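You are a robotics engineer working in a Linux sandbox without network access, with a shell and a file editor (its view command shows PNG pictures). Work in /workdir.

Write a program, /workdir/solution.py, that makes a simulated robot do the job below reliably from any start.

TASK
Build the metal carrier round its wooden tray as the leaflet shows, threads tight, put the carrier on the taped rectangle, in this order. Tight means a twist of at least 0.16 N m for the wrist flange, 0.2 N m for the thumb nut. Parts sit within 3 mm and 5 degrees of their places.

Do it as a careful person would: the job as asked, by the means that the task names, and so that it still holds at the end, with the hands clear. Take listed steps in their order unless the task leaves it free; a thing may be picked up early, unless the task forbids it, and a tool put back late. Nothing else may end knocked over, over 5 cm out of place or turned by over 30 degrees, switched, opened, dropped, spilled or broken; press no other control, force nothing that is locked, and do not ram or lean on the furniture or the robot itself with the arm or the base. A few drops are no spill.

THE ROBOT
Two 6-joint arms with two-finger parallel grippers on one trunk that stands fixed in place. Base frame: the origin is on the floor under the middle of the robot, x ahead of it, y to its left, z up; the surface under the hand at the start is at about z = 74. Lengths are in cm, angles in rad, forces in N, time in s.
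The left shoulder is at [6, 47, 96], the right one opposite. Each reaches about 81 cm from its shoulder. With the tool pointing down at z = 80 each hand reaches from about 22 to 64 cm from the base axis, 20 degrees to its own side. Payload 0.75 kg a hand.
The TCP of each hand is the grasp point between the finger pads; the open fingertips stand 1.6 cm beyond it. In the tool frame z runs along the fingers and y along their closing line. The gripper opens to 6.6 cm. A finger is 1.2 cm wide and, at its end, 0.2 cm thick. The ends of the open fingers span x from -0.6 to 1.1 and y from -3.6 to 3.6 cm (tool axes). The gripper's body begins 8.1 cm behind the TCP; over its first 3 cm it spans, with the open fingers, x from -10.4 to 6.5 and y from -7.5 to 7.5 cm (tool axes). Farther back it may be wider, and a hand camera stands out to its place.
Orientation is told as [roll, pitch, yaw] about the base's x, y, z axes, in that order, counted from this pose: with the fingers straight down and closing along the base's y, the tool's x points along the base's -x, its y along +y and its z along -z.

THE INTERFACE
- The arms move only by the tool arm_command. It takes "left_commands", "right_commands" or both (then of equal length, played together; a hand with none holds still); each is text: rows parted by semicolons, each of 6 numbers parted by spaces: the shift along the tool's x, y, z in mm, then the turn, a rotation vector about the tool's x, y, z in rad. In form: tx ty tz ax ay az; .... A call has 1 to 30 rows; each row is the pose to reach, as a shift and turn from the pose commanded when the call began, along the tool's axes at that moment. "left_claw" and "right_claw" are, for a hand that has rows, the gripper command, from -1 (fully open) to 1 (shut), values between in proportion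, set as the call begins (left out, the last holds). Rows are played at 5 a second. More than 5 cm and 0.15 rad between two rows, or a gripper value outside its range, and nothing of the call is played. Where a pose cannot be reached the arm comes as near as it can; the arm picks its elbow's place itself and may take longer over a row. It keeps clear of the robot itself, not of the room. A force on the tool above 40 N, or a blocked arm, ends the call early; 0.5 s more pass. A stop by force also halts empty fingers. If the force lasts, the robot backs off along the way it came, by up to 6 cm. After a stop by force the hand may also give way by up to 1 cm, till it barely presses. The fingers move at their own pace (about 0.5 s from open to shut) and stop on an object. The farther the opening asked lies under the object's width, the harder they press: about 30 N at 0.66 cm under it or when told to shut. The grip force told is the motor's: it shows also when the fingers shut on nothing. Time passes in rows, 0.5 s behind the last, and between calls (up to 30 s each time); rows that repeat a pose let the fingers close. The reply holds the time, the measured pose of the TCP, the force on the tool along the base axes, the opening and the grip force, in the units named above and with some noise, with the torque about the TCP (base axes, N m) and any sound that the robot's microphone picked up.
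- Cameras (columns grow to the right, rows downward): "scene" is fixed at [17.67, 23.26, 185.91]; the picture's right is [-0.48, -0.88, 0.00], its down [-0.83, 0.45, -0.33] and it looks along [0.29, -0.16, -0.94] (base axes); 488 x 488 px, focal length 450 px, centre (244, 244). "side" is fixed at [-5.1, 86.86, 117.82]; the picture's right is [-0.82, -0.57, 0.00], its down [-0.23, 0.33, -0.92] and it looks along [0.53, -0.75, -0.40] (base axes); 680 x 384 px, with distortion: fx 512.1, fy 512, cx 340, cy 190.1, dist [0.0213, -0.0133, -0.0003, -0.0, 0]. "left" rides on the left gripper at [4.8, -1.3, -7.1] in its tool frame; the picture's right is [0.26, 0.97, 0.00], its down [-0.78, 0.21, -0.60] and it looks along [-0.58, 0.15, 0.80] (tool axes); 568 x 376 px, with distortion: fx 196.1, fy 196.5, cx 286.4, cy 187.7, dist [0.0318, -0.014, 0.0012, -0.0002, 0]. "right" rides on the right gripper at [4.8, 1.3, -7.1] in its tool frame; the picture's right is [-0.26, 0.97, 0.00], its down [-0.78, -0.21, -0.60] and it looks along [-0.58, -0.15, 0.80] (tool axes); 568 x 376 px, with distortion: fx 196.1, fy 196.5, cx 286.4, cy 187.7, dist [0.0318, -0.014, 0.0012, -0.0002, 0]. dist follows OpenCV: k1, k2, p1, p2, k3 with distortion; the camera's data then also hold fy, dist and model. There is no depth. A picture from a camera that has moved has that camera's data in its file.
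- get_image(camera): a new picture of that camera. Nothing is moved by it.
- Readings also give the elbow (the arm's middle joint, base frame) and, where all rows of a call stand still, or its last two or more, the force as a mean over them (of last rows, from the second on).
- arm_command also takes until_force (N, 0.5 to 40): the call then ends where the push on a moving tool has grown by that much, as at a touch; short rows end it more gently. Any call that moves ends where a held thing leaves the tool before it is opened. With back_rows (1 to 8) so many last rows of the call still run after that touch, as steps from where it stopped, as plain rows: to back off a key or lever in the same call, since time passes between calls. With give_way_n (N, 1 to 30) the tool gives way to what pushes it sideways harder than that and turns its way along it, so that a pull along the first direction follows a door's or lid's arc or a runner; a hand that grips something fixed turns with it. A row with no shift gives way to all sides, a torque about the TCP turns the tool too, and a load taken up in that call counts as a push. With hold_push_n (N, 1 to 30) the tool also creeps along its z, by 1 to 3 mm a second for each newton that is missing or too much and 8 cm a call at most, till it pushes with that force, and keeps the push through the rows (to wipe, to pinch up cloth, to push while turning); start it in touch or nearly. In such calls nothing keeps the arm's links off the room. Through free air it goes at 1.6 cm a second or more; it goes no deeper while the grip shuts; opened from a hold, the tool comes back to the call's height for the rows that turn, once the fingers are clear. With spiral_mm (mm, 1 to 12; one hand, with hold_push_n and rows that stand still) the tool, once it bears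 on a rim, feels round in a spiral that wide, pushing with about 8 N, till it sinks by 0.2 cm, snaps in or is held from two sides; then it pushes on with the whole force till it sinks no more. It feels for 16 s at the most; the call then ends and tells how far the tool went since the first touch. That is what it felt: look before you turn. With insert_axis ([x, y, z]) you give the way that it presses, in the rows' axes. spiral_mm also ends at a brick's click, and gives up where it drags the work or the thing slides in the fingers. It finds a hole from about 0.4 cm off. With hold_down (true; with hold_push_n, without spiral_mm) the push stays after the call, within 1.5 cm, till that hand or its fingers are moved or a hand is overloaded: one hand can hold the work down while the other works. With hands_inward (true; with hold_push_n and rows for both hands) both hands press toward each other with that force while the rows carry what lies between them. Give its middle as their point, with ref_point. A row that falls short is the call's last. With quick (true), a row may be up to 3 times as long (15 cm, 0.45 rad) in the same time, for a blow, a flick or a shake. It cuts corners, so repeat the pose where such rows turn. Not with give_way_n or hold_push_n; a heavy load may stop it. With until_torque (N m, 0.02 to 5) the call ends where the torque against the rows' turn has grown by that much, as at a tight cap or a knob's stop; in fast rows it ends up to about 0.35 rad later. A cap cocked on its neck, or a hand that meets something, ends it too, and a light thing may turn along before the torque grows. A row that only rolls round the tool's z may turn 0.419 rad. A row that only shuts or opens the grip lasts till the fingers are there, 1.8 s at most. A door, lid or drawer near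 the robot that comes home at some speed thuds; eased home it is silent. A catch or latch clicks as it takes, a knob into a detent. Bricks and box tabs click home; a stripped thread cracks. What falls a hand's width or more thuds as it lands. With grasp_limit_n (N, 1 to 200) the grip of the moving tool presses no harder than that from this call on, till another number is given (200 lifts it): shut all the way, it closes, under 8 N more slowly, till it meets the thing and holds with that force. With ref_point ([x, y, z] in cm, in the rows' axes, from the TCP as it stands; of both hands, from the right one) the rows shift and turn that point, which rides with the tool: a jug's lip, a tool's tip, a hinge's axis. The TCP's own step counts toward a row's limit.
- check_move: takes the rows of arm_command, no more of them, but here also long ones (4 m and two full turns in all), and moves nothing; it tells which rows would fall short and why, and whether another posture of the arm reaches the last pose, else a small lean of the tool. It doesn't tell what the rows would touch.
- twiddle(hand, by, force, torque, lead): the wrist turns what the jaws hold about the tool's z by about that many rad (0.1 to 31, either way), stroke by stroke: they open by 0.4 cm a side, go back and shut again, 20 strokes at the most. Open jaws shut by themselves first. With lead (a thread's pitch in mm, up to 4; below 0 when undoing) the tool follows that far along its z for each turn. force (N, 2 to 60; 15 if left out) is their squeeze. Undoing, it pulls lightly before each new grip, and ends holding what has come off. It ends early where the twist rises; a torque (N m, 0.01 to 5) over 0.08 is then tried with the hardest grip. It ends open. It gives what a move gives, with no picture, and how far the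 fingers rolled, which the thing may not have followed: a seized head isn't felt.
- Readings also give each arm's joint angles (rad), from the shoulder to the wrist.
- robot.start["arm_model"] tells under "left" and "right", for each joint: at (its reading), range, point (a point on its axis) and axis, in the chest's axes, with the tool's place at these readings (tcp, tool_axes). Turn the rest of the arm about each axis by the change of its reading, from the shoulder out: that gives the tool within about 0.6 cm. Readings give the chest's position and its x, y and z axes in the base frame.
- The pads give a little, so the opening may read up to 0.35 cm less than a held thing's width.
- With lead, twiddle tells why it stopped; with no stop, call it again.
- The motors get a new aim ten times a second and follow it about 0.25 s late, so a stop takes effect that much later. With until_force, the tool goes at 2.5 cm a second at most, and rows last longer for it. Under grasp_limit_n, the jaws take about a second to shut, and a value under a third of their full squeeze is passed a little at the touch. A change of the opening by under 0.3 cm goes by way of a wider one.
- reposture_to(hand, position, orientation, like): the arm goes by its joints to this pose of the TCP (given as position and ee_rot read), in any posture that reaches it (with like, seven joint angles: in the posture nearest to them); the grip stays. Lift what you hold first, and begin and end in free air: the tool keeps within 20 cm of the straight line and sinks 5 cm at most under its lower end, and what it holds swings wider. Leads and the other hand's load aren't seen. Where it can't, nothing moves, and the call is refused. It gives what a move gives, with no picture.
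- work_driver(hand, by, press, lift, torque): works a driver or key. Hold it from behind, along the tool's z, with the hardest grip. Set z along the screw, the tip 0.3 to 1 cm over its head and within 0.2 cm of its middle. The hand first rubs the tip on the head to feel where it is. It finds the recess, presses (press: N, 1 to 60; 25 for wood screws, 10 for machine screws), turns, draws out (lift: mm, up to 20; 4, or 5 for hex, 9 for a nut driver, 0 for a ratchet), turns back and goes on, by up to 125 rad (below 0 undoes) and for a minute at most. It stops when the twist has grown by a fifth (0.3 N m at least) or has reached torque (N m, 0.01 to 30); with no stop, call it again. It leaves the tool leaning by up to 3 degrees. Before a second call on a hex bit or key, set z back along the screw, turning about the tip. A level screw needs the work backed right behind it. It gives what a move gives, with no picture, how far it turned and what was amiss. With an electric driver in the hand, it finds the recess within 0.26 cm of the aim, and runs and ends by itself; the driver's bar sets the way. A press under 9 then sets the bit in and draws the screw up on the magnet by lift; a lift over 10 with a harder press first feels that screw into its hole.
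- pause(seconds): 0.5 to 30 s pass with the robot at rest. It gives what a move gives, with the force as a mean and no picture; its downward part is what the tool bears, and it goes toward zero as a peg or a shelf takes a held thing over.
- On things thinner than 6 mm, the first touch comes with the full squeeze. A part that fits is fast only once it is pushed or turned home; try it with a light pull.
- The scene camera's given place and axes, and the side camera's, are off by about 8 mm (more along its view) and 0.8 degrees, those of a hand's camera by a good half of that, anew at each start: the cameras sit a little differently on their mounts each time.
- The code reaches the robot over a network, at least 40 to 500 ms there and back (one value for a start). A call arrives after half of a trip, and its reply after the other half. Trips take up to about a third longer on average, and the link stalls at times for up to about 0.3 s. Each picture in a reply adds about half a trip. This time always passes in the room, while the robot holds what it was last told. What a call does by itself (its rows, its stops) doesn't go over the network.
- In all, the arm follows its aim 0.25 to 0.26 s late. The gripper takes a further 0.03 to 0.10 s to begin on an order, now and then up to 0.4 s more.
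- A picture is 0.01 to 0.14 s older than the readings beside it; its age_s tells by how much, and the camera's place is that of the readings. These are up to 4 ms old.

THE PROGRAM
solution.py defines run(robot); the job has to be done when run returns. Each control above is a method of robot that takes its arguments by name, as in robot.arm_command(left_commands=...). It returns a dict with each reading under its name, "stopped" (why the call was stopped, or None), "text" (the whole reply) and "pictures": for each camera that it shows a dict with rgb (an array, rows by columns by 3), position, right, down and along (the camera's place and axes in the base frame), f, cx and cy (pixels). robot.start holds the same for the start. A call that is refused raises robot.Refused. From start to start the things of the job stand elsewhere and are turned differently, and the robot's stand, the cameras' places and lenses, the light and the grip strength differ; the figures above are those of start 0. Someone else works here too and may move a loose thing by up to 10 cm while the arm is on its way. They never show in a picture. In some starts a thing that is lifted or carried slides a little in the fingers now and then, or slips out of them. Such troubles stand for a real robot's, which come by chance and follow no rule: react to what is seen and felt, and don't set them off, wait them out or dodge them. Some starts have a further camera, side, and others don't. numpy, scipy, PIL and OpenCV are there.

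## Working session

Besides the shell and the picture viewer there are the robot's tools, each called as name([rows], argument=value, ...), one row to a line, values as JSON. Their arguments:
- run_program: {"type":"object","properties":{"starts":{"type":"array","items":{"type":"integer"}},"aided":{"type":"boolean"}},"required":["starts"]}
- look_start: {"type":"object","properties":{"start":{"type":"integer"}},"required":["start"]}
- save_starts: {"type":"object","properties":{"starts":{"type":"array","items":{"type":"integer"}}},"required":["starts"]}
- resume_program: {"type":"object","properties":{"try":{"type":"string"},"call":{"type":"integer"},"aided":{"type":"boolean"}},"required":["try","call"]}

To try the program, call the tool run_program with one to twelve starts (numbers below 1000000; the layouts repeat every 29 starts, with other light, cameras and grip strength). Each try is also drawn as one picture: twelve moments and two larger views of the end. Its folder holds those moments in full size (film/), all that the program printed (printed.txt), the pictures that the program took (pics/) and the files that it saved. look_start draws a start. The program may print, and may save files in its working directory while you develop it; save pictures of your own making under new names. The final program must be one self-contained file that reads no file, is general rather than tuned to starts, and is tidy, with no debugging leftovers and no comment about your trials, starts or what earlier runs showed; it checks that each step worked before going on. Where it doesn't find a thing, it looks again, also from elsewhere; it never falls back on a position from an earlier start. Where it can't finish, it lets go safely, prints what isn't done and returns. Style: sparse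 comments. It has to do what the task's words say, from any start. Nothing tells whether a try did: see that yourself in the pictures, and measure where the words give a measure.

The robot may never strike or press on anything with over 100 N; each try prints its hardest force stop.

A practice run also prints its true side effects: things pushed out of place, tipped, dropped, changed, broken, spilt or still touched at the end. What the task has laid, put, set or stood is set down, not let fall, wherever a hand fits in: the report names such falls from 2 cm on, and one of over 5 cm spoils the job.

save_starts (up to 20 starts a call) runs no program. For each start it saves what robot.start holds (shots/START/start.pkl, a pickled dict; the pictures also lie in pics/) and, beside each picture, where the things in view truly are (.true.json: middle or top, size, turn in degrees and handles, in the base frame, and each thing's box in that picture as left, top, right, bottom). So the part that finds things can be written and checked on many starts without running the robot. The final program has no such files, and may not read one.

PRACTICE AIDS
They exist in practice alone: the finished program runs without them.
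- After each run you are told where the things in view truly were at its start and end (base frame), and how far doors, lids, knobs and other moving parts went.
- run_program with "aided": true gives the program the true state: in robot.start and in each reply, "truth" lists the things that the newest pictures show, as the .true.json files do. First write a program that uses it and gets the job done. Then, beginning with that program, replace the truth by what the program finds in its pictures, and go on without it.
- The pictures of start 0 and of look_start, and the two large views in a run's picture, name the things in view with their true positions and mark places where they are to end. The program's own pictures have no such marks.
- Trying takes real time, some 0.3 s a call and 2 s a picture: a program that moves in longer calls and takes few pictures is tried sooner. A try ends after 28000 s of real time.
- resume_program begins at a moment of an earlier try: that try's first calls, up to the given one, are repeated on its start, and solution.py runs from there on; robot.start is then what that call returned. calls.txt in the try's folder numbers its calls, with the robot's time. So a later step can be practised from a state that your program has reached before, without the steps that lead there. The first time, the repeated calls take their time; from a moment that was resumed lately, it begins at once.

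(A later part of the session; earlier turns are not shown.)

```bash
cd /workdir && cat src/f_arm.py src/g_plan.py
```

```text
# ---------------------------------------------------------------- the arms

LOW = vec(-1.7, -1.2, 0.55, -1.6, 0.14, -2.93)
HIGH = vec(1.9, 1.15, 2.7, 1.6, 1.95, 2.93)
OPEN, HEAVY, STRENGTH = 6.6, 2.0, 1.85
STIFFNESS = vec(np.inf, 16000, 40000, np.inf, 5000, np.inf)
SUBSETS = grid(*[(0, 1)] * 6)[1:]


class Arm(Eye):
    """An arm with its hand camera; x[:6] are the errors of its joint readings."""
    DOUBT = vec(0.012, 0.012, 0.015, 0.05, 0.05, 0.08, 0.4, 0.45, 0.45, 0.006, 0.006, 0.006)

    def __init__(self, robot, name):
        at = vec(4.805, SIGN[name] * 1.272, -7.087)
        super().__init__(name, Pose(at, Rz(np.arctan2(at[1], at[0])) @ Ry(-0.6393) @ Rz(PI / 2)))
        self.robot, self.snapped, self.biases = robot, False, [np.zeros(6)]
        self.read(robot.start)
        self.biases = []
        self.angles_of(View(robot.start["pictures"].get(name) or robot.get_image(camera=name)["pictures"][name]))
        self.load, self.stick, self.unsure = 0.0, np.zeros(6), spread(*[0] * 6, 0.0005, 0.002, *[0.001] * 4)
        self.guess_aim(chain(name, self.q + self.lead(self.q, 0))[0], 0.15)

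    def read(self, reply):
        roll, pitch, yaw = reply[self.name + "_ee_rot"]
        self.raw = Pose(reply[self.name + "_position"], Rz(yaw) @ Ry(pitch) @ Rx(roll) @ DOWN)
        self.told = self.raw.nudged(np.median(self.biases, 0))
        self.q, self.width = joints(self.name, self.told), reply[self.name + "_gripper_width"]
        self.reply, self.squeeze = reply, reply[self.name + "_finger_force"]
        self.twist = -self.told.R[:, 2] @ reply[self.name + "_moment"]
        sounds = reply.get("heard") or ""
        self.snapped = (self.snapped or "snap" in sounds or "click" in sounds) and "pop" not in sounds

    def angles_of(self, view):
        """The joint readings behind a picture. The tool's pose is read with a bias that the camera's place lacks."""
        self.told = view.told @ self.mount.inv
        self.q = joints(self.name, self.told)
        self.biases = self.biases[-20:] + [self.told.minus(self.raw)]
        return self.q

    def camera(self, q):
        tool, axes, points = chain(self.name, q + self.x[:6])
        cam = tool @ self.mount.nudged(self.x[6:])
        return cam, np.c_[np.c_[np.cross(axes, cam.p - points), axes].T, both(tool.R)]

    @property
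    def angles(self):
        return self.q + self.x[:6]

    @property
    def pose(self):
        return chain(self.name, self.angles)[0]

    def radius(self, T):
        return norm((T.p - SHOULDER[self.name])[..., :2], axis=-1)

    def strain(self, T, load=0.0):
        """How awkward these tool poses are for the arm; infinite where it cannot take them."""
        q = joints(self.name, T) - self.x[:6]
        reach = stretch(self.name, T)
        reach = np.maximum(reach, np.sqrt(UPPER ** 2 + FORE ** 2 + 2 * UPPER * FORE * np.cos(q[..., 2] - CRANK)))
        cost = (np.maximum(reach - 52, 0) / 4) ** 2 + 2 * np.maximum(reach - 57, 0) ** 2 + 0.5 * q[..., 3] ** 2
        cost += (np.maximum(0.6 - q[..., 4], 0) / 0.35) ** 2 + (np.maximum(np.abs(q[..., 5]) - 2.4, 0) / 0.6) ** 2
        if load > HEAVY:
            cost += (np.maximum(self.burden(q)[..., 1] + 0.09 - STRENGTH, 0) / 0.06) ** 2
        return np.where(np.all((q > LOW) & (q < HIGH), -1) & (reach < 59.3), cost, np.inf)

    def burden(self, q):
        """What the arm's own weight puts on each joint."""
        tool, _, points = chain(self.name, q)
        out = Rz(SIGN[self.name] * q[..., 0])[..., :1]
        levers = (np.stack([points[..., 2, :], points[..., 3, :], tool.p], -2) - SHOULDER[self.name]) @ out
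        return levers[..., 0] @ np.array([(0, 0.016, -0.04, 0, 0, 0), (0, 0.016, 0.052, 0, -0.1, 0),
                                          (0, 0.009, -0.012, 0, 0.1, 0)])

    def lead(self, q, way):
        """By how much the aims must lead the joints, against weight and friction, to move them that way."""
        (tool, axes, points), loads = chain(self.name, q), self.burden(q)
        sag = vec(0, 0.6, -3, 0, 0, 0) - vec(0, 16, 2.6, 0, 1.6, 0) * loads
        stick = vec(2.4, 8.7, 4.5, 3, 4, 2.8) + vec(0, 7, 2.3, 0, 0, 0) * loads
        bend = self.load * np.cross(axes, tool.p[..., None, :] - points)[..., 2] / STIFFNESS
        return (sag + way * stick) / 1000 + way * self.stick + bend

    def guess_aim(self, aim, doubt):
        """The readings do not tell the pose last commanded, so it is estimated along with the friction."""
        self.aim = aim
        self.unsure[:6], self.unsure[:, :6] = 0, 0
        self.unsure[:6, :6] = spread(*[doubt] * 3, *[doubt / 40] * 3)

    def learn(self):
        """Takes in where the joints that moved last have stopped, with nothing in the tool's way."""
        q, way = joints(self.name, self.aim), self.way
        tool, axes, points = chain(self.name, q)
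        back = np.linalg.inv(np.c_[np.cross(axes, tool.p - points), axes].T)
        H, moved = np.c_[-back, np.diag(way)], way != 0
        S = (H @ self.unsure @ H.T + back @ spread(*[0.07] * 3, *[0.0025] * 3) @ back.T + 2e-6 * np.eye(6))[moved][:, moved]
        miss = (q - self.lead(self.q, way) - self.q)[moved]
        surprise = miss @ np.linalg.solve(S, miss)
        if surprise > 30:
            self.unsure[:6, :6] += spread(*[0.05] * 3, *[0.001] * 3)
        gain = self.unsure @ H[moved].T @ np.linalg.inv(S) / max(1, surprise / 30)
        step = gain @ miss
        self.aim, self.stick = self.aim.nudged(step[:6]), self.stick + step[6:]
        self.unsure = self.unsure - gain @ H[moved] @ self.unsure + spread(*[0.005] * 3, *[1e-4] * 3, *[1e-5] * 6)

    def play(self, aims, opening=None, **options):
        """Sends aims, as the motors read them; tells whether all of them were played."""
        if opening is not None:
            options[self.name + "_claw"] = float(np.clip(1 - 2 * opening / OPEN, -1, 1))
        for i in range(0, len(aims.p), 30):
            rel, end = self.aim.inv @ aims[i:i + 30], aims[i:i + 30][-1]
            turns = log(rel.R)
            turns -= 2 * PI * unit(turns) * (np.cumsum(norm(np.diff(turns, axis=0, prepend=0), axis=1) > PI) % 2)[:, None]
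            rows = ";".join(" ".join(f"{v:.5f}" for v in row) for row in np.c_[10 * rel.p, turns])
            self.read(self.robot.arm_command(**{self.name + "_commands": rows}, **options))
            if "now the measured" in self.reply["text"]:
                self.guess_aim(self.told, 0.1)
                return False
            if self.reply["stopped"] or "out of reach" in self.reply["text"]:
                self.guess_aim(self.told, 0.5)
                return False
            carry = np.eye(12)
            carry[:6, :6] = lever(end.p - self.aim.p)
            self.aim, self.unsure = end, carry @ self.unsure @ carry.T
        return True

    def follow(self, legs, step=3.2, free=True, **options):
        """Goes along runs of joint angles; free says that the tool meets nothing on the way."""
        rows, last = [], joints(self.name, self.aim)
        for leg in legs:
            way = np.diff(leg, axis=0)
            way = np.sign(way) * (np.abs(way) * len(way) > 0.0008)
            q = leg - self.x[:6]
            aims = np.r_[[last], q + self.lead(q, np.r_[way[:1], way])]
            aims[:, 2] = np.maximum(aims[:, 2], 0.5)
            T = chain(self.name, aims)[0]
            d = T[1:].minus(T[:-1])
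            most = np.r_[3.2, np.full(len(way), step)]
            pace = np.max([norm(d[:, :3], axis=1) / most, norm(d[:, 3:], axis=1) / np.minimum(0.135, 0.07 * most),
                           np.abs(np.diff(aims[:, :3], axis=0)).max(1) / np.minimum(0.1, 0.035 * most)], 0)
            s = np.r_[0, np.cumsum(pace + 1e-9)]
            n = int(s[-1]) + 1
            marks = np.linspace(0, s[-1], n + 1)[1:]
            if n > 2:
                marks = np.interp(np.r_[np.arange(0.5, n), n], np.arange(n + 1), np.r_[0, marks])
            rows += [[np.interp(m, s, column) for column in aims.T] for m in marks]
            last = aims[-1]
        before = self.angles
        done = self.play(chain(self.name, np.array(rows + rows[-1:]))[0], **options)
        far = np.abs(leg[-1] - leg[-8:][0]) > 0.004
        self.way = way[-1] * far * done * ((self.angles - before) * way[-1] > 0.003 if len(legs) == 1 else 1)
        if free:
            self.learn()
        return done

    def straight(self, goal, start=None):
        start = start or self.pose
        d = goal.minus(start)
        count = 2 + int(norm(d[:3]) / 0.4 + norm(d[3:]) / 0.03)
        return joints(self.name, start.nudged(np.linspace(0, 1, count)[:, None] * d))

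    def line(self, goal, step=1.5, **options):
        if stretch(self.name, goal) > 60:
            raise Trouble(f"the {self.name} arm does not reach far enough")
        return self.follow([self.straight(goal)], step, **options)

    def rise(self, height, step=0.8):
        """Goes straight up, and inward as far as the arm's length and strength demand."""
        goal, most = self.pose.shifted(height * EZ), STRENGTH + 0.08 if self.load > HEAVY else np.inf
        while stretch(self.name, goal) > 59.5 or self.burden(joints(self.name, goal))[1] > most:
            goal = goal.shifted(0.1 * unit((SHOULDER[self.name] - goal.p) * (1, 1, 0)))
        return self.line(goal, step, free=False)

    def settle(self, goal, points=(TIP,), within=0.07, height=0.15, tries=5, hover=0.0, lean=0.02):
        """Brings points of the tool to where the goal has them, by as few joints as will do.

        With hover it stays that much higher, so that a dip takes the points there.
        """
        urge = np.zeros(6)
        for i in range(tries + 1):
            q = self.angles
            tool, axes, hubs = chain(self.name, q)
            shifts = np.r_[np.cross(axes[:, None], tool(points) - hubs[:, None]), [tool(points) - goal(points)]]
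            up = shifts[..., 2].mean(1)
            A = np.c_[shifts[..., :2].reshape(7, -1) / within, np.r_[axes, [tool.minus(goal)[3:]]] / lean]
            A = np.c_[A - bool(hover) * np.outer(up / up[1], A[1]), (up - hover * (np.arange(7) == 6)) / height]
            slope, miss = A[:6], A[6]
            if np.abs(miss).max() < 1:
                return True
            if i < tries:
                some = SUBSETS[:, :, None] * slope
                steps = -np.linalg.solve(some @ some.swapaxes(1, 2) + 400 * np.eye(6), some @ miss[:, None])[..., 0]
                left, scatter = np.abs(miss + steps @ slope), SUBSETS @ np.square(0.002 * norm(slope, axis=1))
                step = steps[np.argmin(scatter + np.square(left).sum(1) + 100 * np.maximum(left.max(1) - 0.8, 0))]
                self.follow([np.array([q, q + step + urge * np.sign(step)])], 1.5)
                urge = np.minimum(urge + 0.001, 0.004) * ((self.angles - q) * step < 0.25 * step ** 2)
        return False

    def dip(self, z, step=0.3):
        """Goes up or down to a height by the shoulder alone; friction holds the other joints."""
        q, swing = self.angles, (self.pose.p[2] - z) / self.radius(self.pose)
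        return self.follow([np.array([q, q + swing * np.eye(6)[1]])], step, free=swing < 0)

    def rest(self, rows=2, opening=None, **options):
        """Lets each joint rest in the middle of its friction."""
        aim = chain(self.name, self.q + self.lead(self.q, 0))[0]
        d = aim.minus(self.aim)
        n = 1 + int(norm(d[:3]) / 3 + norm(d[3:]) / 0.1)
        return self.play(self.aim.nudged(np.minimum(np.arange(1, n + rows) / n, 1)[:, None] * d), opening, **options)

    def jaws(self, opening, rows=3, **options):
        return self.rest(rows, opening, **options)

    def bear(self, load):
        """Takes a change of the weight in the hand into account."""
        self.load = load
        self.unsure[:3, :3] += spread(0.02, 0.02, 0.08)

    def press(self, force):
        """Pushes straight down with about that force."""
        self.load -= force
        self.follow([np.array([self.angles, self.angles + (0, 0.001, 0.001, 0, 0, 0)])], free=False)
        self.load += force

    def sway(self, turns):
        """Swings the aim about the wrist by these small turns, a row for each."""
        wrist = Pose(self.aim.p - WRIST * self.aim.R[:, 2])
        return self.play(wrist @ Pose(R=exp(turns)) @ wrist.inv @ self.aim)

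    @property
    def spun(self):
        return SIGN[self.name] * self.q[5]

    def roll(self, angle, step=0.4, still=2, about=0.0, **options):
        """Turns the tool about its own axis, or one that lies so far beside it along the pads."""
        n = 1 + int(abs(angle) / step)
        turns = Pose(about * EX, Rz(angle * np.minimum(np.arange(1, n + 1 + still) / n, 1)))
        return self.play(self.aim @ turns @ Pose(-about * EX), **options)


# ---------------------------------------------------------------- keeping clear

def box_gaps(boxes, centres, radii):
    """The least gap between balls (last two axes) and boxes given as (rotations, middles, half sizes)."""
    R, middle, half = boxes
    flat_centres = centres.reshape(-1, 3)
    lo, hi = flat_centres.min(0) - 7, flat_centres.max(0) + 7
    extent = (np.abs(R) @ half[..., None])[..., 0]
    near = np.all((middle + extent > lo) & (middle - extent < hi), 1)
    if not near.any():
        return np.full(centres.shape[:-2], 9.0)
    R, middle, half = (a[near].astype(np.float32) for a in boxes)
    local = flat_centres.astype(np.float32) @ R.transpose(1, 2, 0).reshape(3, -1)
    d = np.abs(local.reshape(-1, 3, len(R)) - np.einsum("bi,bij->jb", middle, R)) - half.T
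    gap = np.sqrt(np.square(np.maximum(d, 0)).sum(1)) + np.minimum(d.max(1), 0)
    return (gap.min(1).reshape(centres.shape[:-1]) - radii).min(-1)


def boxes_of(placed):
    """The boxes of (shape, pose) pairs."""
    placed = [(s.boxes, T) for s, T in placed if len(s.boxes)]
    return (np.concatenate([np.zeros((0, 3, 3))] + [np.tile(T.R, (len(b), 1, 1)) for b, T in placed]),
            np.concatenate([np.zeros((0, 3))] + [T(b[:, 0]) for b, T in placed]),
            np.concatenate([np.zeros((0, 3))] + [b[:, 1] for b, T in placed]))


def arm_balls(hand, q, width, load=()):
    """Centres and radii of the balls that cover forearm, hand and load at these joint angles."""
    balls = np.vstack([hand_balls(hand, round(width, 1)), *load])
    tool, _, points = chain(hand, q)
    elbow, wrist = points[..., 2:3, :], points[..., 3:4, :]
    fore = wrist + vec(0.15, 0.35, 0.55, 0.8)[:, None] * (elbow - wrist)
    return np.concatenate([tool(balls[:, :3]), fore], -2), np.r_[balls[:, 3], [3.6] * 4]


def stand_shape():
    S = Shape()
    S.bulk((-30, 17.5), (-65, 65), (40, 84))
    for s in SIDES:
        S.bulk((-4, 15), (s * 37, s * 57), (84, 100))
    return S


def route(hand, start, goal, room, margin):
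    """Joint angles to go by from start to goal; room(q) gives the gap to everything."""
    weights = vec(50, 50, 35, 14, 18, 9)
    ends = np.array([start, goal])
    tools = chain(hand, ends)[0][:, None]
    shafts = joints(hand, tools.shifted(np.arange(0, 15, 1.5)[:, None] * EZ))
    gaps = room(shafts.reshape(-1, 6)).reshape(2, -1)
    open_up = np.minimum.accumulate(gaps, 1) > np.minimum(gaps[:, :1], margin) - 0.2
    shafts, tight = shafts[open_up], gaps[open_up] - 0.2

    def clear(q):
        away = norm((q[:, None] - shafts) * weights, axis=2)
        return room(q) >= np.minimum((tight + slope * away).min(1), margin * min(1, 0.6 + 5 * slope))

    def run(a, b):
        return np.linspace(a, b, 3 + int(norm((b - a) * weights) / 1.6))

    steps = np.r_[grid([0], [0], (2, 5, 9, 13, 17, 21, 26)), grid((-9, 0, 9), (-9, 0, 9), (1.5, 10, 20))]
    ladder = Pose(tools.p + steps @ Rz(tools.yaw[:, 0]).swapaxes(1, 2), tools.R)
    ladder = joints(hand, ladder[stretch(hand, ladder) < 58.5])
    ladder = ladder[np.all((ladder > LOW) & (ladder < HIGH), 1)]
    for count, wide, slope in ((0, 0, 0.15), (20, 0.6, 0.15), (50, 1.0, 0.08), (150, 1.4, 0.03)):
        nodes = start + np.clip(rng.uniform(-0.35, 1.35, (count, 1)), 0, 1) * (goal - start)
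        d = wide * rng.normal(size=(count, 6)) * (0.15, 0.3, 0.2, 0.1, 0.08, 0.3) * rng.uniform(0.2, 1.3, (count, 1))
        d[:, 1] = -np.abs(d[:, 1])
        d[:, 4] -= (d[:, 1] + d[:, 2]) * np.cos(nodes[:, 3])
        nodes = np.r_[ladder, np.clip(nodes + d, np.minimum(LOW + 0.1, ends.min(0)), np.maximum(HIGH - 0.1, ends.max(0)))]
        nodes = np.r_[ends, nodes[clear(nodes)]] if count else ends
        cost, good = norm((nodes[:, None] - nodes) * weights, axis=2) + 5, set()
        for _ in range(2 + 5 * count):
            before = dijkstra(cost, indices=1, return_predecessors=True)[1]
            if before[0] < 0:
                break
            path = [0]
            while path[-1] != 1:
                path.append(before[path[-1]])
            for a, b in zip(path, path[1:]):
                if (a, b) not in good and not clear(run(nodes[a], nodes[b])).all():
                    near = np.exp(-np.square(norm((nodes[[a, b], None] - nodes) * weights, axis=2) / 10))
                    cost += 6 * (np.outer(*near) + np.outer(*near[::-1])) * (cost > 0)
                    cost[a, b] = cost[b, a] = 0
                    break
                good.add((a, b))
            else:
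                return [run(nodes[a], nodes[b]) for a, b in zip(path, path[1:])]
    return None
```

```bash
cd /workdir && cat src/h_bench.py
```

```text
# ---------------------------------------------------------------- finding things

ENDS, ACROSS, ROUND = (0, PI), (-PI / 2, PI / 2), np.arange(24) * PI / 12
IN_GROOVE = spread(0.12, 0.1, 0.03, 0.001, 0.008, 0.018)
SLIDING, ASTRAY = spread(0.5, 0, 0.5, 0, 0.1, 0), spread(0.2, 0.2, 0.3, 0.03, 0.03, 0.03)
FALLEN = {"cartridge": spread(0.9, 0.2, 0.45, 0.001, 0.06, 0.05), "plate": spread(0.08, 1.2, 0.3, 0.02, 0.03, 0.02)}


class Bench:
    """The things on the table, and what the cameras tell of them."""

    def __init__(self, robot):
        self.robot, self.sightings, self.mistakes = robot, [], []
        self.left, self.right = self.arms = [Arm(robot, name) for name in SHOULDER]
        self.scene = Eye("scene", View(robot.start["pictures"]["scene"]).told)
        self.things, self.stand, self.table = [], stand_shape(), np.zeros((0, 2))
        self.parked, self.carrying = set(), None

        def make(name, shape, period, count=1, weight=0.3, side=0.0):
            made = [Thing(name, shape, period, weight, side) for _ in range(count)]
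            self.things += made
            return made if count > 1 else made[0]

        self.leaflet = make("leaflet", leaflet_shape(), 2 * PI)
        self.tape = make("rectangle", tape_shape(), PI)
        self.carrier = make("carrier", carrier_shape(), 2 * PI)
        self.tray = make("tray", tray_shape(), PI, weight=0.8)
        self.pad = make("pad", pad_shape(), PI)
        self.rack = make("rack", rack_shape(), PI)
        self.head = make("head", head_shape(), PI, weight=4.0)
        self.flange = make("flange", flange_shape(), 0, side=1.17)
        self.nuts = make("nut", nut_shape(), 0, 2, side=PI / 2)
        self.couplers = make("coupler", coupler_shape(), 0, 2, side=PI / 2)
        self.cartridges = make("cartridge", cartridge_shape(), 2 * PI, 5, 0.6)
        self.plates = make("plate", plate_shape(), PI, 2, 1.6)
        for i, cartridge in enumerate(self.cartridges):
            cartridge.ride(self.pad, Pose((0, PITCH * (i - 2), 1.37)), IN_GROOVE)
        for side, plate in zip(SIDES, self.plates):
            plate.ride(self.rack, Pose((2.5 * side, 0, 1)), spread(0.05, 0.25, 0.03, 0.003, 0.02, 0.01))
        self.nooks = [(t.name, t.base, t.rel) for t in self.cartridges + self.plates]

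    def placed(self, *but):
        return [t for t in self.things if t.known and not any(t.on(b) for b in but)]

    def loose(self):
        return [t for t in (self.head, self.flange, *self.nuts, *self.couplers) if t.mark]

    @contextlib.contextmanager
    def supposing(self, *built):
        """Takes (thing, seat) pairs as built in; this and all that is done to the things is undone afterwards."""
        saved = [(t, dict(vars(t))) for t in self.things]
        for thing, seat in built:
            thing.ride(seat.base, seat.rel, seat.play)
        try:
            yield
        finally:
            for thing, state in saved:
                vars(thing).update(state)

    def picture(self, eye):
        view = View(self.robot.get_image(camera=eye.name)["pictures"][eye.name])
        view.eye, view.q = eye, eye.angles_of(view)
        return view

    def screens(self, view, cam, pose, radius, *but):
        """What may hide a thing of that size and pose, in the camera's frame."""
        out, back, to = [], cam.inv, pose.p - cam.p
        for arm in self.arms:
            if arm is view.eye or arm not in self.parked:
                out.append(((finger_shape if arm is view.eye else hand_shape)(round(arm.width, 1)), back @ arm.pose, 0.12))
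        for t in self.placed():
            d = t.pose.p - cam.p
            gap = norm(d - np.clip(d @ to / (to @ to), 0, 1) * to)
            if t not in but and len(t.shape.solids) and gap < radius + t.radius:
                out.append((t.shape, back @ t.pose, 0.06))
        return out

    def fit(self, view, thing, pose, cov, whole=False):
        """Fits a thing near a pose with that covariance; whole takes in what rides on it."""
        cam, J = view.eye.camera(view.q)
        riders = [t for t in self.things if t.base is thing]
        shape = thing.shape
        if whole and riders:
            shape = Shape().add(shape, Pose())
            shape.spots = thing.shape.spots
            for t in riders:
                shape.add(t.shape, t.rel)
        J = lever(pose.p - cam.p) @ J
        if thing.base is view.eye:
            J[:, :6] = 0
        doubt = 2 * J @ view.eye.cov @ J.T + spread(0.03, 0.03, 0.05, 0.002, 0.002, 0.002)
        others = self.screens(view, cam, pose, thing.radius, thing, *riders)
        others += [(t.shape, cam.inv @ pose @ t.rel, 0.06) for t in riders if not whole]
        fit = Fit(view, shape, cam.inv @ pose, turned(cov + doubt, cam.R.T), others)
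        fit.pose, fit.doubt = cam @ fit.rel, doubt
        return fit

    def record(self, view, mark, fit):
        self.sightings.append(Sighting(view, mark, fit))
        recent = [s for s in self.sightings[:-90] if s.mark is None or any(t.mark is s.mark for t in self.things)]
        self.sightings = recent + self.sightings[-90:]
        adjust([*self.arms, self.scene], self.sightings)

    def candidates(self, view, thing, near):
        """Fits at the places whose colours suit the thing best. A cartridge may lie on top of other things."""
        cam, lying = view.eye.camera(view.q)[0], thing in self.cartridges
        step = 0.5 if thing.side else 0.7 if lying else 1.3
        at = grid(np.arange(16, 100, step), np.arange(-85, 80, step), [TABLE + 0.5 + 0.6 * lying])
        at = at[view.inside(view.project(cam.inv(at)), -20 * (not thing.side)) & (cam.inv(at)[:, 2] > 5)]
        if view.eye is not self.scene:
            at = at[norm(at - cam.p, axis=1) < 52 + thing.radius]
        if thing.last is not None:
            at = at[self.inland(at) > -1.5]
        if near is not None:
            at = at[norm((at - near)[:, :2], axis=1) < 4]
        taken = boxes_of((t.shape, t.pose) for t in self.placed(thing))
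        for _ in range(3 * lying * bool(len(at))):
            at[box_gaps(taken, at[:, None], 0) < 0.7, 2] += 1
        at = at[box_gaps(taken, at[:, None], 0) > 0.4] if len(at) else at
        if not len(at):
            return []
        maps = view.soften("colours", max(1, round(0.5 * step * view.f[0] / np.median(norm(at - cam.p, axis=1)))))
        at[:, 2] = at[:, 2] + 0.1 if lying else TABLE
        yaws = np.arange(0, max(thing.period, 0.1) - 0.01, PI / (6 if thing.side else 18))
        scores = np.array([tint(view, thing.shape.spots, cam.inv @ Pose(at, Rz(yaw)), maps) for yaw in yaws]).ravel()
        tried = np.c_[np.tile(at, (len(yaws), 1)), np.repeat(yaws, len(at))]
        best = np.argsort(-scores)[:3000]
        count = 10 if lying else 5 if near is None else 2
        best = best[peaks(tried[best] * (1, 1, 0, 8 * (not thing.side)), scores[best], 3.0, count)]
        cov = spread(0.8 * step, 0.8 * step, 0.01, 0.001, 0.001, (0.2 if thing.side else 0.08) if thing.period else 0.001)
        cov += lying * spread(0.4, 0.4, 0.5, 0.05, 0.05, 0)
        fits = [self.fit(view, thing, Pose(tried[i, :3], Rz(yaw)), cov, True) for i in best if scores[i] > 0.55
                for yaw in (yaws if thing.side else tried[i, 3:])]
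        return [fit for fit in fits if not lying or box_gaps(taken, fit.pose(thing.shape.balls()[:, :3]), 0) > 0]

    def nestled(self, view, thing):
        """Fits in the empty places that are made for such a thing, each with its base."""
        out, like = [], [t.pose.p for t in self.placed() if t.name == thing.name]
        for name, base, rel in self.nooks:
            if name == thing.name and base.known and all(norm(p - base.pose(rel.p)) > 1.5 for p in like):
                if not thing.side or norm((base.pose(rel.p) - thing.last)[:2]) < 2.5:
                    cov = turned(FALLEN.get(name, 4 * ASTRAY), base.pose.R)
                    out += [(self.fit(view, thing, base.pose @ rel @ Pose(R=Rz(yaw)), cov), base)
                            for yaw in ENDS[:1 + (thing.period > PI)]]
        return out

    def credible(self, view, thing, fit, nested, ease):
        """Shiny metal that lies on its side mirrors the table, so less of its outline shows."""
        part, share, both_ways = (0.35, 0.78, 1.55) if thing in self.cartridges else (0.35, 0.65, 1.45)
        if thing.side and view.eye is self.scene:
            part, share, both_ways = 0.5, 0.65, 1.7
        elif thing.side:
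            part, share, both_ways = 0.6, 0.88 if nested else 0.58 if thing.period else 0.78, 1.55
        return fit.part > part and fit.share > share - ease and (nested or fit.share + fit.tint > both_ways - ease)

    def hunt(self, view, thing, ease=0.0, near=None):
        """Looks for a thing all over a picture, or near a point."""
        thing.tip(0.0)
        nested = self.nestled(view, thing) if thing.origin and near is None and view.eye is not self.scene else []
        found = [(fit, base, 0.0) for fit, base in nested if self.credible(view, thing, fit, True, ease)]
        for tilt in (0.0, thing.side, PI) if thing.side and thing.last is not None else [0.0] * (thing not in self.plates):
            thing.tip(tilt)
            found += [(fit, self.pad if thing in self.cartridges else None, tilt) for fit in self.candidates(view, thing, near)
                      if self.credible(view, thing, fit, False, ease)]
        if near is None:
            found = [f for f in found if all(norm(f[0].pose.p - p) > 2.5 for t, p in self.mistakes if t is thing)]
        if not found:
            return False
        away = [0 if thing.last is None else norm((fit.pose.p - thing.last)[:2]) for fit, *_ in found]
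        fit, base, tilt = found[np.argmax([fit.score - 0.004 * far for (fit, *_), far in zip(found, away)])]
        if thing.side:
            fit, base, tilt = max((f for f in found if norm(f[0].pose.p - fit.pose.p) < 2.5),
                                  key=lambda f: f[0].length * (f[0].share - 0.58))
        thing.tip(tilt)
        if base:
            thing.ride(base, base.pose.inv @ fit.pose, ASTRAY)
        else:
            thing.stand(fit.pose)
            self.record(view, thing.mark, fit)
        return True

    def spot(self, view, thing, wide=(1, 5), least=0.15, whole=False):
        """Fits a thing that should be about where it was, and moves it there; None where it does not show."""
        if thing.base is None:
            known = thing.mark.cov
            loose = spread(0.25, 0.25, 0.004, 0.0004, 0.0004, (0.06 if thing.side else 0.02) if thing.period else 0.0002)
        else:
            known, loose = np.zeros((6, 6)), turned(thing.play, thing.base.pose.R)
        held, fit = thing.base in self.arms, None
        for k in wide:
            guess, cov, again = thing.pose, known + k * k * loose, k > wide[0]
            if again and held:
                swing = lever(thing.rel.p - thing.base.grip.pad)
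                guess, cov = guess.shifted(-0.6 * EZ), 2 * loose + turned(swing @ SLIDING @ swing.T, thing.base.pose.R)
            elif again and not thing.side:
                cov = cov + spread(0, 0, 0.2, 0.008, 0.008, 0)
            new = self.fit(view, thing, guess, cov, whole)
            if new.part < max(least, 0.12 * again):
                break
            if new.share > (fit.share + 0.05 if fit else 0.55) and new.share + 0.4 * new.tint > 0.85 and new.off < 5:
                fit = new
                if again and held:
                    thing.home = thing.base.pose.inv @ fit.pose
                if not held and (fit.share > 0.7 or not whole):
                    break
        if fit is None:
            return None
        if thing.base is None:
            d = fit.pose.minus(thing.pose) * (1, 1, 0, 0, 0, thing.period > 0)
            if d @ np.linalg.solve(known + fit.doubt + spread(0.07, 0.07, 1, 1, 1, 0.006), d) > 25:
                thing.stand(fit.pose)
            self.record(view, thing.mark, fit)
            reconcile([thing], [view], [(view, thing, fit)])
        else:
            thing.put(fit.pose)
        return fit

    def measure(self, views, thing, near=None):
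        """Measures a thing anew, along with what it rides on and with another stack near it."""
        stack = list(dict.fromkeys((near.stack if near else []) + thing.stack))
        fits = [(view, t, self.spot(view, t, (1.5, 4) if t.base else (1, 5), 0.015)) for view in views for t in stack]
        fits = [triple for triple in fits if triple[2]]
        reconcile(stack, views, fits)
        for some in ([thing], (near or thing).stack):
            if all(t not in some for _, t, _ in fits):
                raise Unseen(some[-1])

    def spot_fingers(self, view):
        arm = view.eye
        cam, J = arm.camera(view.q)
        J = both(cam.R.T) @ lever(arm.pose.p - cam.p) @ J[:, 6:]
        cov = J @ arm.cov[6:, 6:] @ J.T + spread(0.03, 0.03, 0.03, 0.001, 0.001, 0.001)
        fit = Fit(view, finger_shape(round(arm.width, 2)), cam.inv @ arm.pose, cov)
        if fit.share > 0.45:
            self.record(view, None, fit)

    def other(self, arm):
        return next(a for a in self.arms if a is not arm)

    def room(self, arm, *but, width=None):
        """A function of joint angles: the gap between the arm and everything but these things.

        With a width it is for an empty hand opened so far, and the other arm is taken to be out of the way.
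        """
        boxes = boxes_of([(self.stand, Pose())] + [(t.shape, t.pose) for t in self.placed(arm, *but)])
        balls = []
        if width is None:
            width = arm.width
            balls = [np.c_[(arm.pose.inv @ t.pose)(t.shape.balls()[:, :3]), t.shape.balls()[:, 3]]
                     for t in self.placed() if t.on(arm)]
            centres, radii = arm_balls(self.other(arm).name, self.other(arm).angles, OPEN)
            big = radii > 1.2
            cubes = np.tile(I3, (big.sum(), 1, 1)), centres[big], radii[big, None] + 2 * np.ones(3)
            boxes = [np.concatenate(pair) for pair in zip(boxes, cubes)]

        def gaps(q):
            out = [np.zeros(0)]
            for i in range(0, len(q), 24):
                centres, radii = arm_balls(arm.name, q[i:i + 24], width, balls)
                out.append(np.minimum(box_gaps(boxes, centres, radii), (centres[..., 2] - radii).min(-1) - TABLE))
            return np.concatenate(out)
        return gaps

    def margin(self, arm):
        J = arm.camera(arm.q)[1][:3]
        return 1.5 + min(3.5, 2 * np.sqrt(np.trace(J @ arm.cov @ J.T)))

    def draw_in(self, arm, most):
        """Brings a heavy load nearer to the shoulder, which is too weak to raise it from afar."""
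        if arm.load > HEAVY and arm.burden(arm.angles)[1] > most:
            far, bearing = grid(np.arange(1, 10), np.linspace(-1.2, 1.2, 9)).T
            poses = arm.pose.shifted(far[:, None] * (Rz(bearing) @ unit((SHOULDER[arm.name] - arm.pose.p) * (1, 1, 0))))
            q, room = joints(arm.name, poses), self.room(arm)
            free = np.minimum.accumulate(room(q).reshape(9, -1)).ravel() > min(1.2, room(arm.angles[None])[0] - 0.1)
            if free.any():
                arm.line(poses[free][np.argmin((np.maximum(arm.burden(q)[:, 1], most) + 0.003 * far)[free])], 0.8)

    def go(self, arm, goal, step=3.2):
        """Takes the tool to a pose by a free way."""
        self.parked.discard(arm)
        for i in range(3):
            self.draw_in(arm, STRENGTH - 0.05 * i)
            legs = route(arm.name, arm.angles, joints(arm.name, goal), self.room(arm), self.margin(arm))
            if legs is None:
                raise Trouble(f"the {arm.name} arm has no free way")
            if arm.follow(legs, step):
                return
            self.check_hold(arm)
            step = 0.5 * step
        raise Trouble(f"the {arm.name} arm is held up")

    def travel(self, arm, goal):
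        if self.other(arm) not in self.parked and not self.holding(self.other(arm)):
            self.park(self.other(arm))
        self.go(arm, goal, 2.4 if self.holding(arm) else 3.2)

    def holding(self, arm):
        return next((t for t in self.things if t.base is arm), None)

    def check_hold(self, arm):
        thing = self.holding(arm)
        if thing and (arm.width < 0.6 * arm.grip.width or arm.squeeze < 3):
            thing.lose()
            arm.bear(0)
            raise Trouble(f"the {thing.name} has slipped out")

    def best(self, arm, poses, cost, gap):
        """Index of the cheapest of the tool poses that the arm can take with that gap to everything, or None."""
        cost = cost + arm.strain(poses)
        order = np.argsort(cost)[:np.isfinite(cost).sum()]
        room = self.room(arm)
        for i in range(0, len(order), 24):
            some = order[i:i + 24]
            free = some[room(joints(arm.name, poses[some])) > gap]
            if len(free):
                return free[0]
        return None

    def way(self, arm, poses):
        return norm((joints(arm.name, poses) - arm.angles) * (1.5, 1.5, 1, 0.6, 0.6, 0.5), axis=-1)

    def vantages(self, arm, point, near, far, count=1500, slant=0.3):
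        """Tool poses from which the hand's camera has a point in plain view."""
        lean = rng.normal(size=(count, 3)) * (slant, slant, 0) * rng.uniform(0, 1.3, (count, 1))
        R = exp(lean) @ Rz(rng.uniform(-PI, PI, count)) @ DOWN
        sight = unit(np.c_[rng.uniform(-0.25, 0.25, count), rng.uniform(-0.55, -0.2, count), np.ones(count)])
        held = arm.mount(sight * rng.uniform(near, far, (count, 1)))
        return Pose(point - (R @ held[..., None])[..., 0], R)

    def park(self, arm, turn=0):
        """Folds the arm to where it hides little of the table from the scene camera."""
        az, radius, z = grid(-SIGN[arm.name] * np.linspace(-0.7, 0.9, 9), (21, 26), (97, 104)).T
        poses = Pose(np.c_[6 + radius * np.cos(az), SHOULDER[arm.name][1] + radius * np.sin(az), z], Rz(az) @ DOWN)
        q = joints(arm.name, poses)
        centres = np.concatenate([arm_balls(arm.name, q, OPEN)[0][:, -15:], chain(arm.name, q)[2][:, 2:4]], 1)
        eye = self.scene.mount.p
        shade = eye + (centres - eye) * (eye[2] - TABLE) / np.maximum(eye[2] - centres[..., 2:], 1)
        cost = (ramp(shade[..., 0], 14, 26) * ramp(shade[..., 0], 95, 80) * ramp(np.abs(shade[..., 1]), 68, 52)).sum(1)
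        cost = cost + 3 * ramp(np.abs(poses.p[:, 1]), 47, 33) + turn * rng.uniform(0, 30, len(q))
        i = self.best(arm, poses, cost + 0.3 * self.way(arm, poses), 3.0)
        if i is not None and self.way(arm, poses[i]) > 0.1:
            self.go(arm, poses[i])
        self.parked.add(arm)

    def outline(self, view):
        """Adds what the picture shows of the table's top."""
        xy = grid(np.arange(16, 100, 0.5), np.arange(-90, 90, 0.5))
        uv = view.project(view.eye.camera(view.q)[0].inv(np.c_[xy, np.full(len(xy), TABLE)]))
        green = (view.pick(view.colours, GROUND, uv, 0) > 0.8).astype(np.uint8).reshape(-1, 360)
        green = cv2.morphologyEx(green, cv2.MORPH_OPEN, np.ones((7, 7), np.uint8))
        pts = np.r_[self.table, xy[green.ravel() > 0]]
        if len(pts) > 50:
            self.table = pts[ConvexHull(pts).vertices]

    def inland(self, xy):
        """How far points lie within the table's edge."""
        sides = ConvexHull(self.table).equations
        return -(xy[..., :2] @ sides[:, :2].T + sides[:, 2]).max(-1)

    def missing(self):
        return [t for t in self.things if t.base is None and t.mark is None]

    def survey(self):
        """Finds all that is missing in the scene picture, with the arms out of the way."""
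        for turn in range(3):
            if self.missing():
                for arm in self.arms:
                    self.park(arm, turn)
                view = self.picture(self.scene)
                for ease in (0.0, 0.1 * turn + 0.1):
                    for thing in self.missing():
                        self.hunt(view, thing, ease=ease)
                self.outline(view)

    def calibrate(self, arm, views=7):
        """Looks at the large things from many sides, to learn the errors of the arm's readings."""
        large = [t for t in (self.carrier, self.tray, self.head, self.rack) if t.mark]
        good = 0
        for i in range(2 * views):
            far = norm([(t.pose.p - SHOULDER[arm.name])[:2] for t in large], axis=1)
            target = large[np.argmin(far + rng.uniform(0, 25, len(large)) * (i > 0) - 20 * (np.arange(len(large)) == 0))]
            poses = self.vantages(arm, target.pose.p + EZ, 24, 38, 600)
            poses = poses[np.isfinite(arm.strain(poses))]
            news = [np.linalg.slogdet(np.eye(6) + np.diag([400] * 3 + [2e5] * 3) @ J @ arm.cov @ J.T)[1]
                    for J in (arm.camera(q)[1] for q in joints(arm.name, poses))]
            k = self.best(arm, poses, 1.5 * self.way(arm, poses) - 2 * np.array(news), self.margin(arm) + 1)
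            if k is None:
                continue
            self.travel(arm, poses[k])
            view = self.picture(arm)
            if good < 3:
                self.spot_fingers(view)
            if self.spot(view, target, least=0.3):
                good += 1
                for thing in (self.tape, self.flange, *large, *self.nuts):
                    if thing is not target and thing.mark and norm(thing.pose.p - arm.pose.p) < 32:
                        self.spot(view, thing, (1,), 0.4)
            if good == views:
                return
        raise Trouble(f"the {arm.name} camera does not make out the parts")

    def approach(self, point, near, far, arms, slant=0.3, rate=lambda sights: 4 * (1 - unit(sights)[:, 2])):
        """Brings the camera of one of the arms to where it sees a point well; rate judges the lines of sight."""
        for more, arm in itertools.product((0, 10), arms):
            poses = self.vantages(arm, point, near + more, far + more, int(16000 * slant ** 2), slant)
            poses = poses[np.isfinite(arm.strain(poses))]
            eyes = poses(arm.mount.p)
            cost = self.way(arm, poses) + rate(eyes - point)
            screens = [(t.shape, t.pose) for t in self.placed() if t.radius > 5 and 2 < norm((t.pose.p - point)[:2]) < 30]
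            for shape, pose in screens + [(hand_shape(OPEN), self.other(arm).pose)] * bool(self.holding(self.other(arm))):
                cost += 6 * shape.hides(pose.inv(point + 3 * EZ), pose.inv(eyes), 0.3)
            k = self.best(arm, poses, cost, self.margin(arm) + 0.5)
            if k is not None:
                self.travel(arm, poses[k])
                return arm
        return None

    def look(self, point, near=16, far=26):
        """A picture of a point from the hand that gets there more easily, or None."""
        arms = sorted(self.arms, key=lambda a: norm(point - SHOULDER[a.name]) + 10 * (a in self.parked))
        arm = self.approach(point, near, far, [a for a in arms if not self.holding(a)])
        return arm and self.picture(arm)

    def confirm(self, thing, ease=0.0):
        """A close view that shows a thing where it is thought to be, or None. It also shows how a round part lies."""
        at, tilt = thing.pose.p, thing.tilt
        for _ in range(2):
            view = self.look(at + EZ, 14 + thing.radius, 22 + thing.radius)
            if view and (self.hunt(view, thing, ease, at) if thing.side and thing.mark else
                         self.spot(view, thing, least=0.25, whole=True)):
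                return view
            thing.tip(tilt)
        return None

    def dismiss(self, thing):
        """What was taken for the thing is something else."""
        self.mistakes.append((thing, thing.pose.p))
        thing.base = thing.mark = None

    def search(self, thing):
        """Views that may show a thing: round its last places, from the scene camera, then all over the table."""
        for at in 2 * [at for at in (thing.last, thing.origin and thing.origin.p) if at is not None]:
            yield self.look(np.r_[at[:2] + rng.normal(size=2), TABLE], 24, 34)
        for turn in range(2):
            for arm in self.arms:
                self.park(arm, turn)
            yield self.picture(self.scene)
        for x, y in grid((46, 28, 64), (0, 26, 52, -26, -52)):
            yield self.look(vec(x, y, TABLE), 28, 38)

    def find(self, thing):
        for ease in (0.0, 0.15):
            self.mistakes = [m for m in self.mistakes if not (ease and thing.side)]
            for view in filter(None, self.search(thing)):
                if self.hunt(view, thing, ease):
                    again = self.confirm(thing, ease)
                    if again and thing.base:
                        with contextlib.suppress(Unseen):
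                            self.measure([view, again], thing)
                        thing.home = thing.rel
                    if again:
                        return
                    self.dismiss(thing)
        raise Lost(f"the {thing.name} is nowhere to be seen")
```

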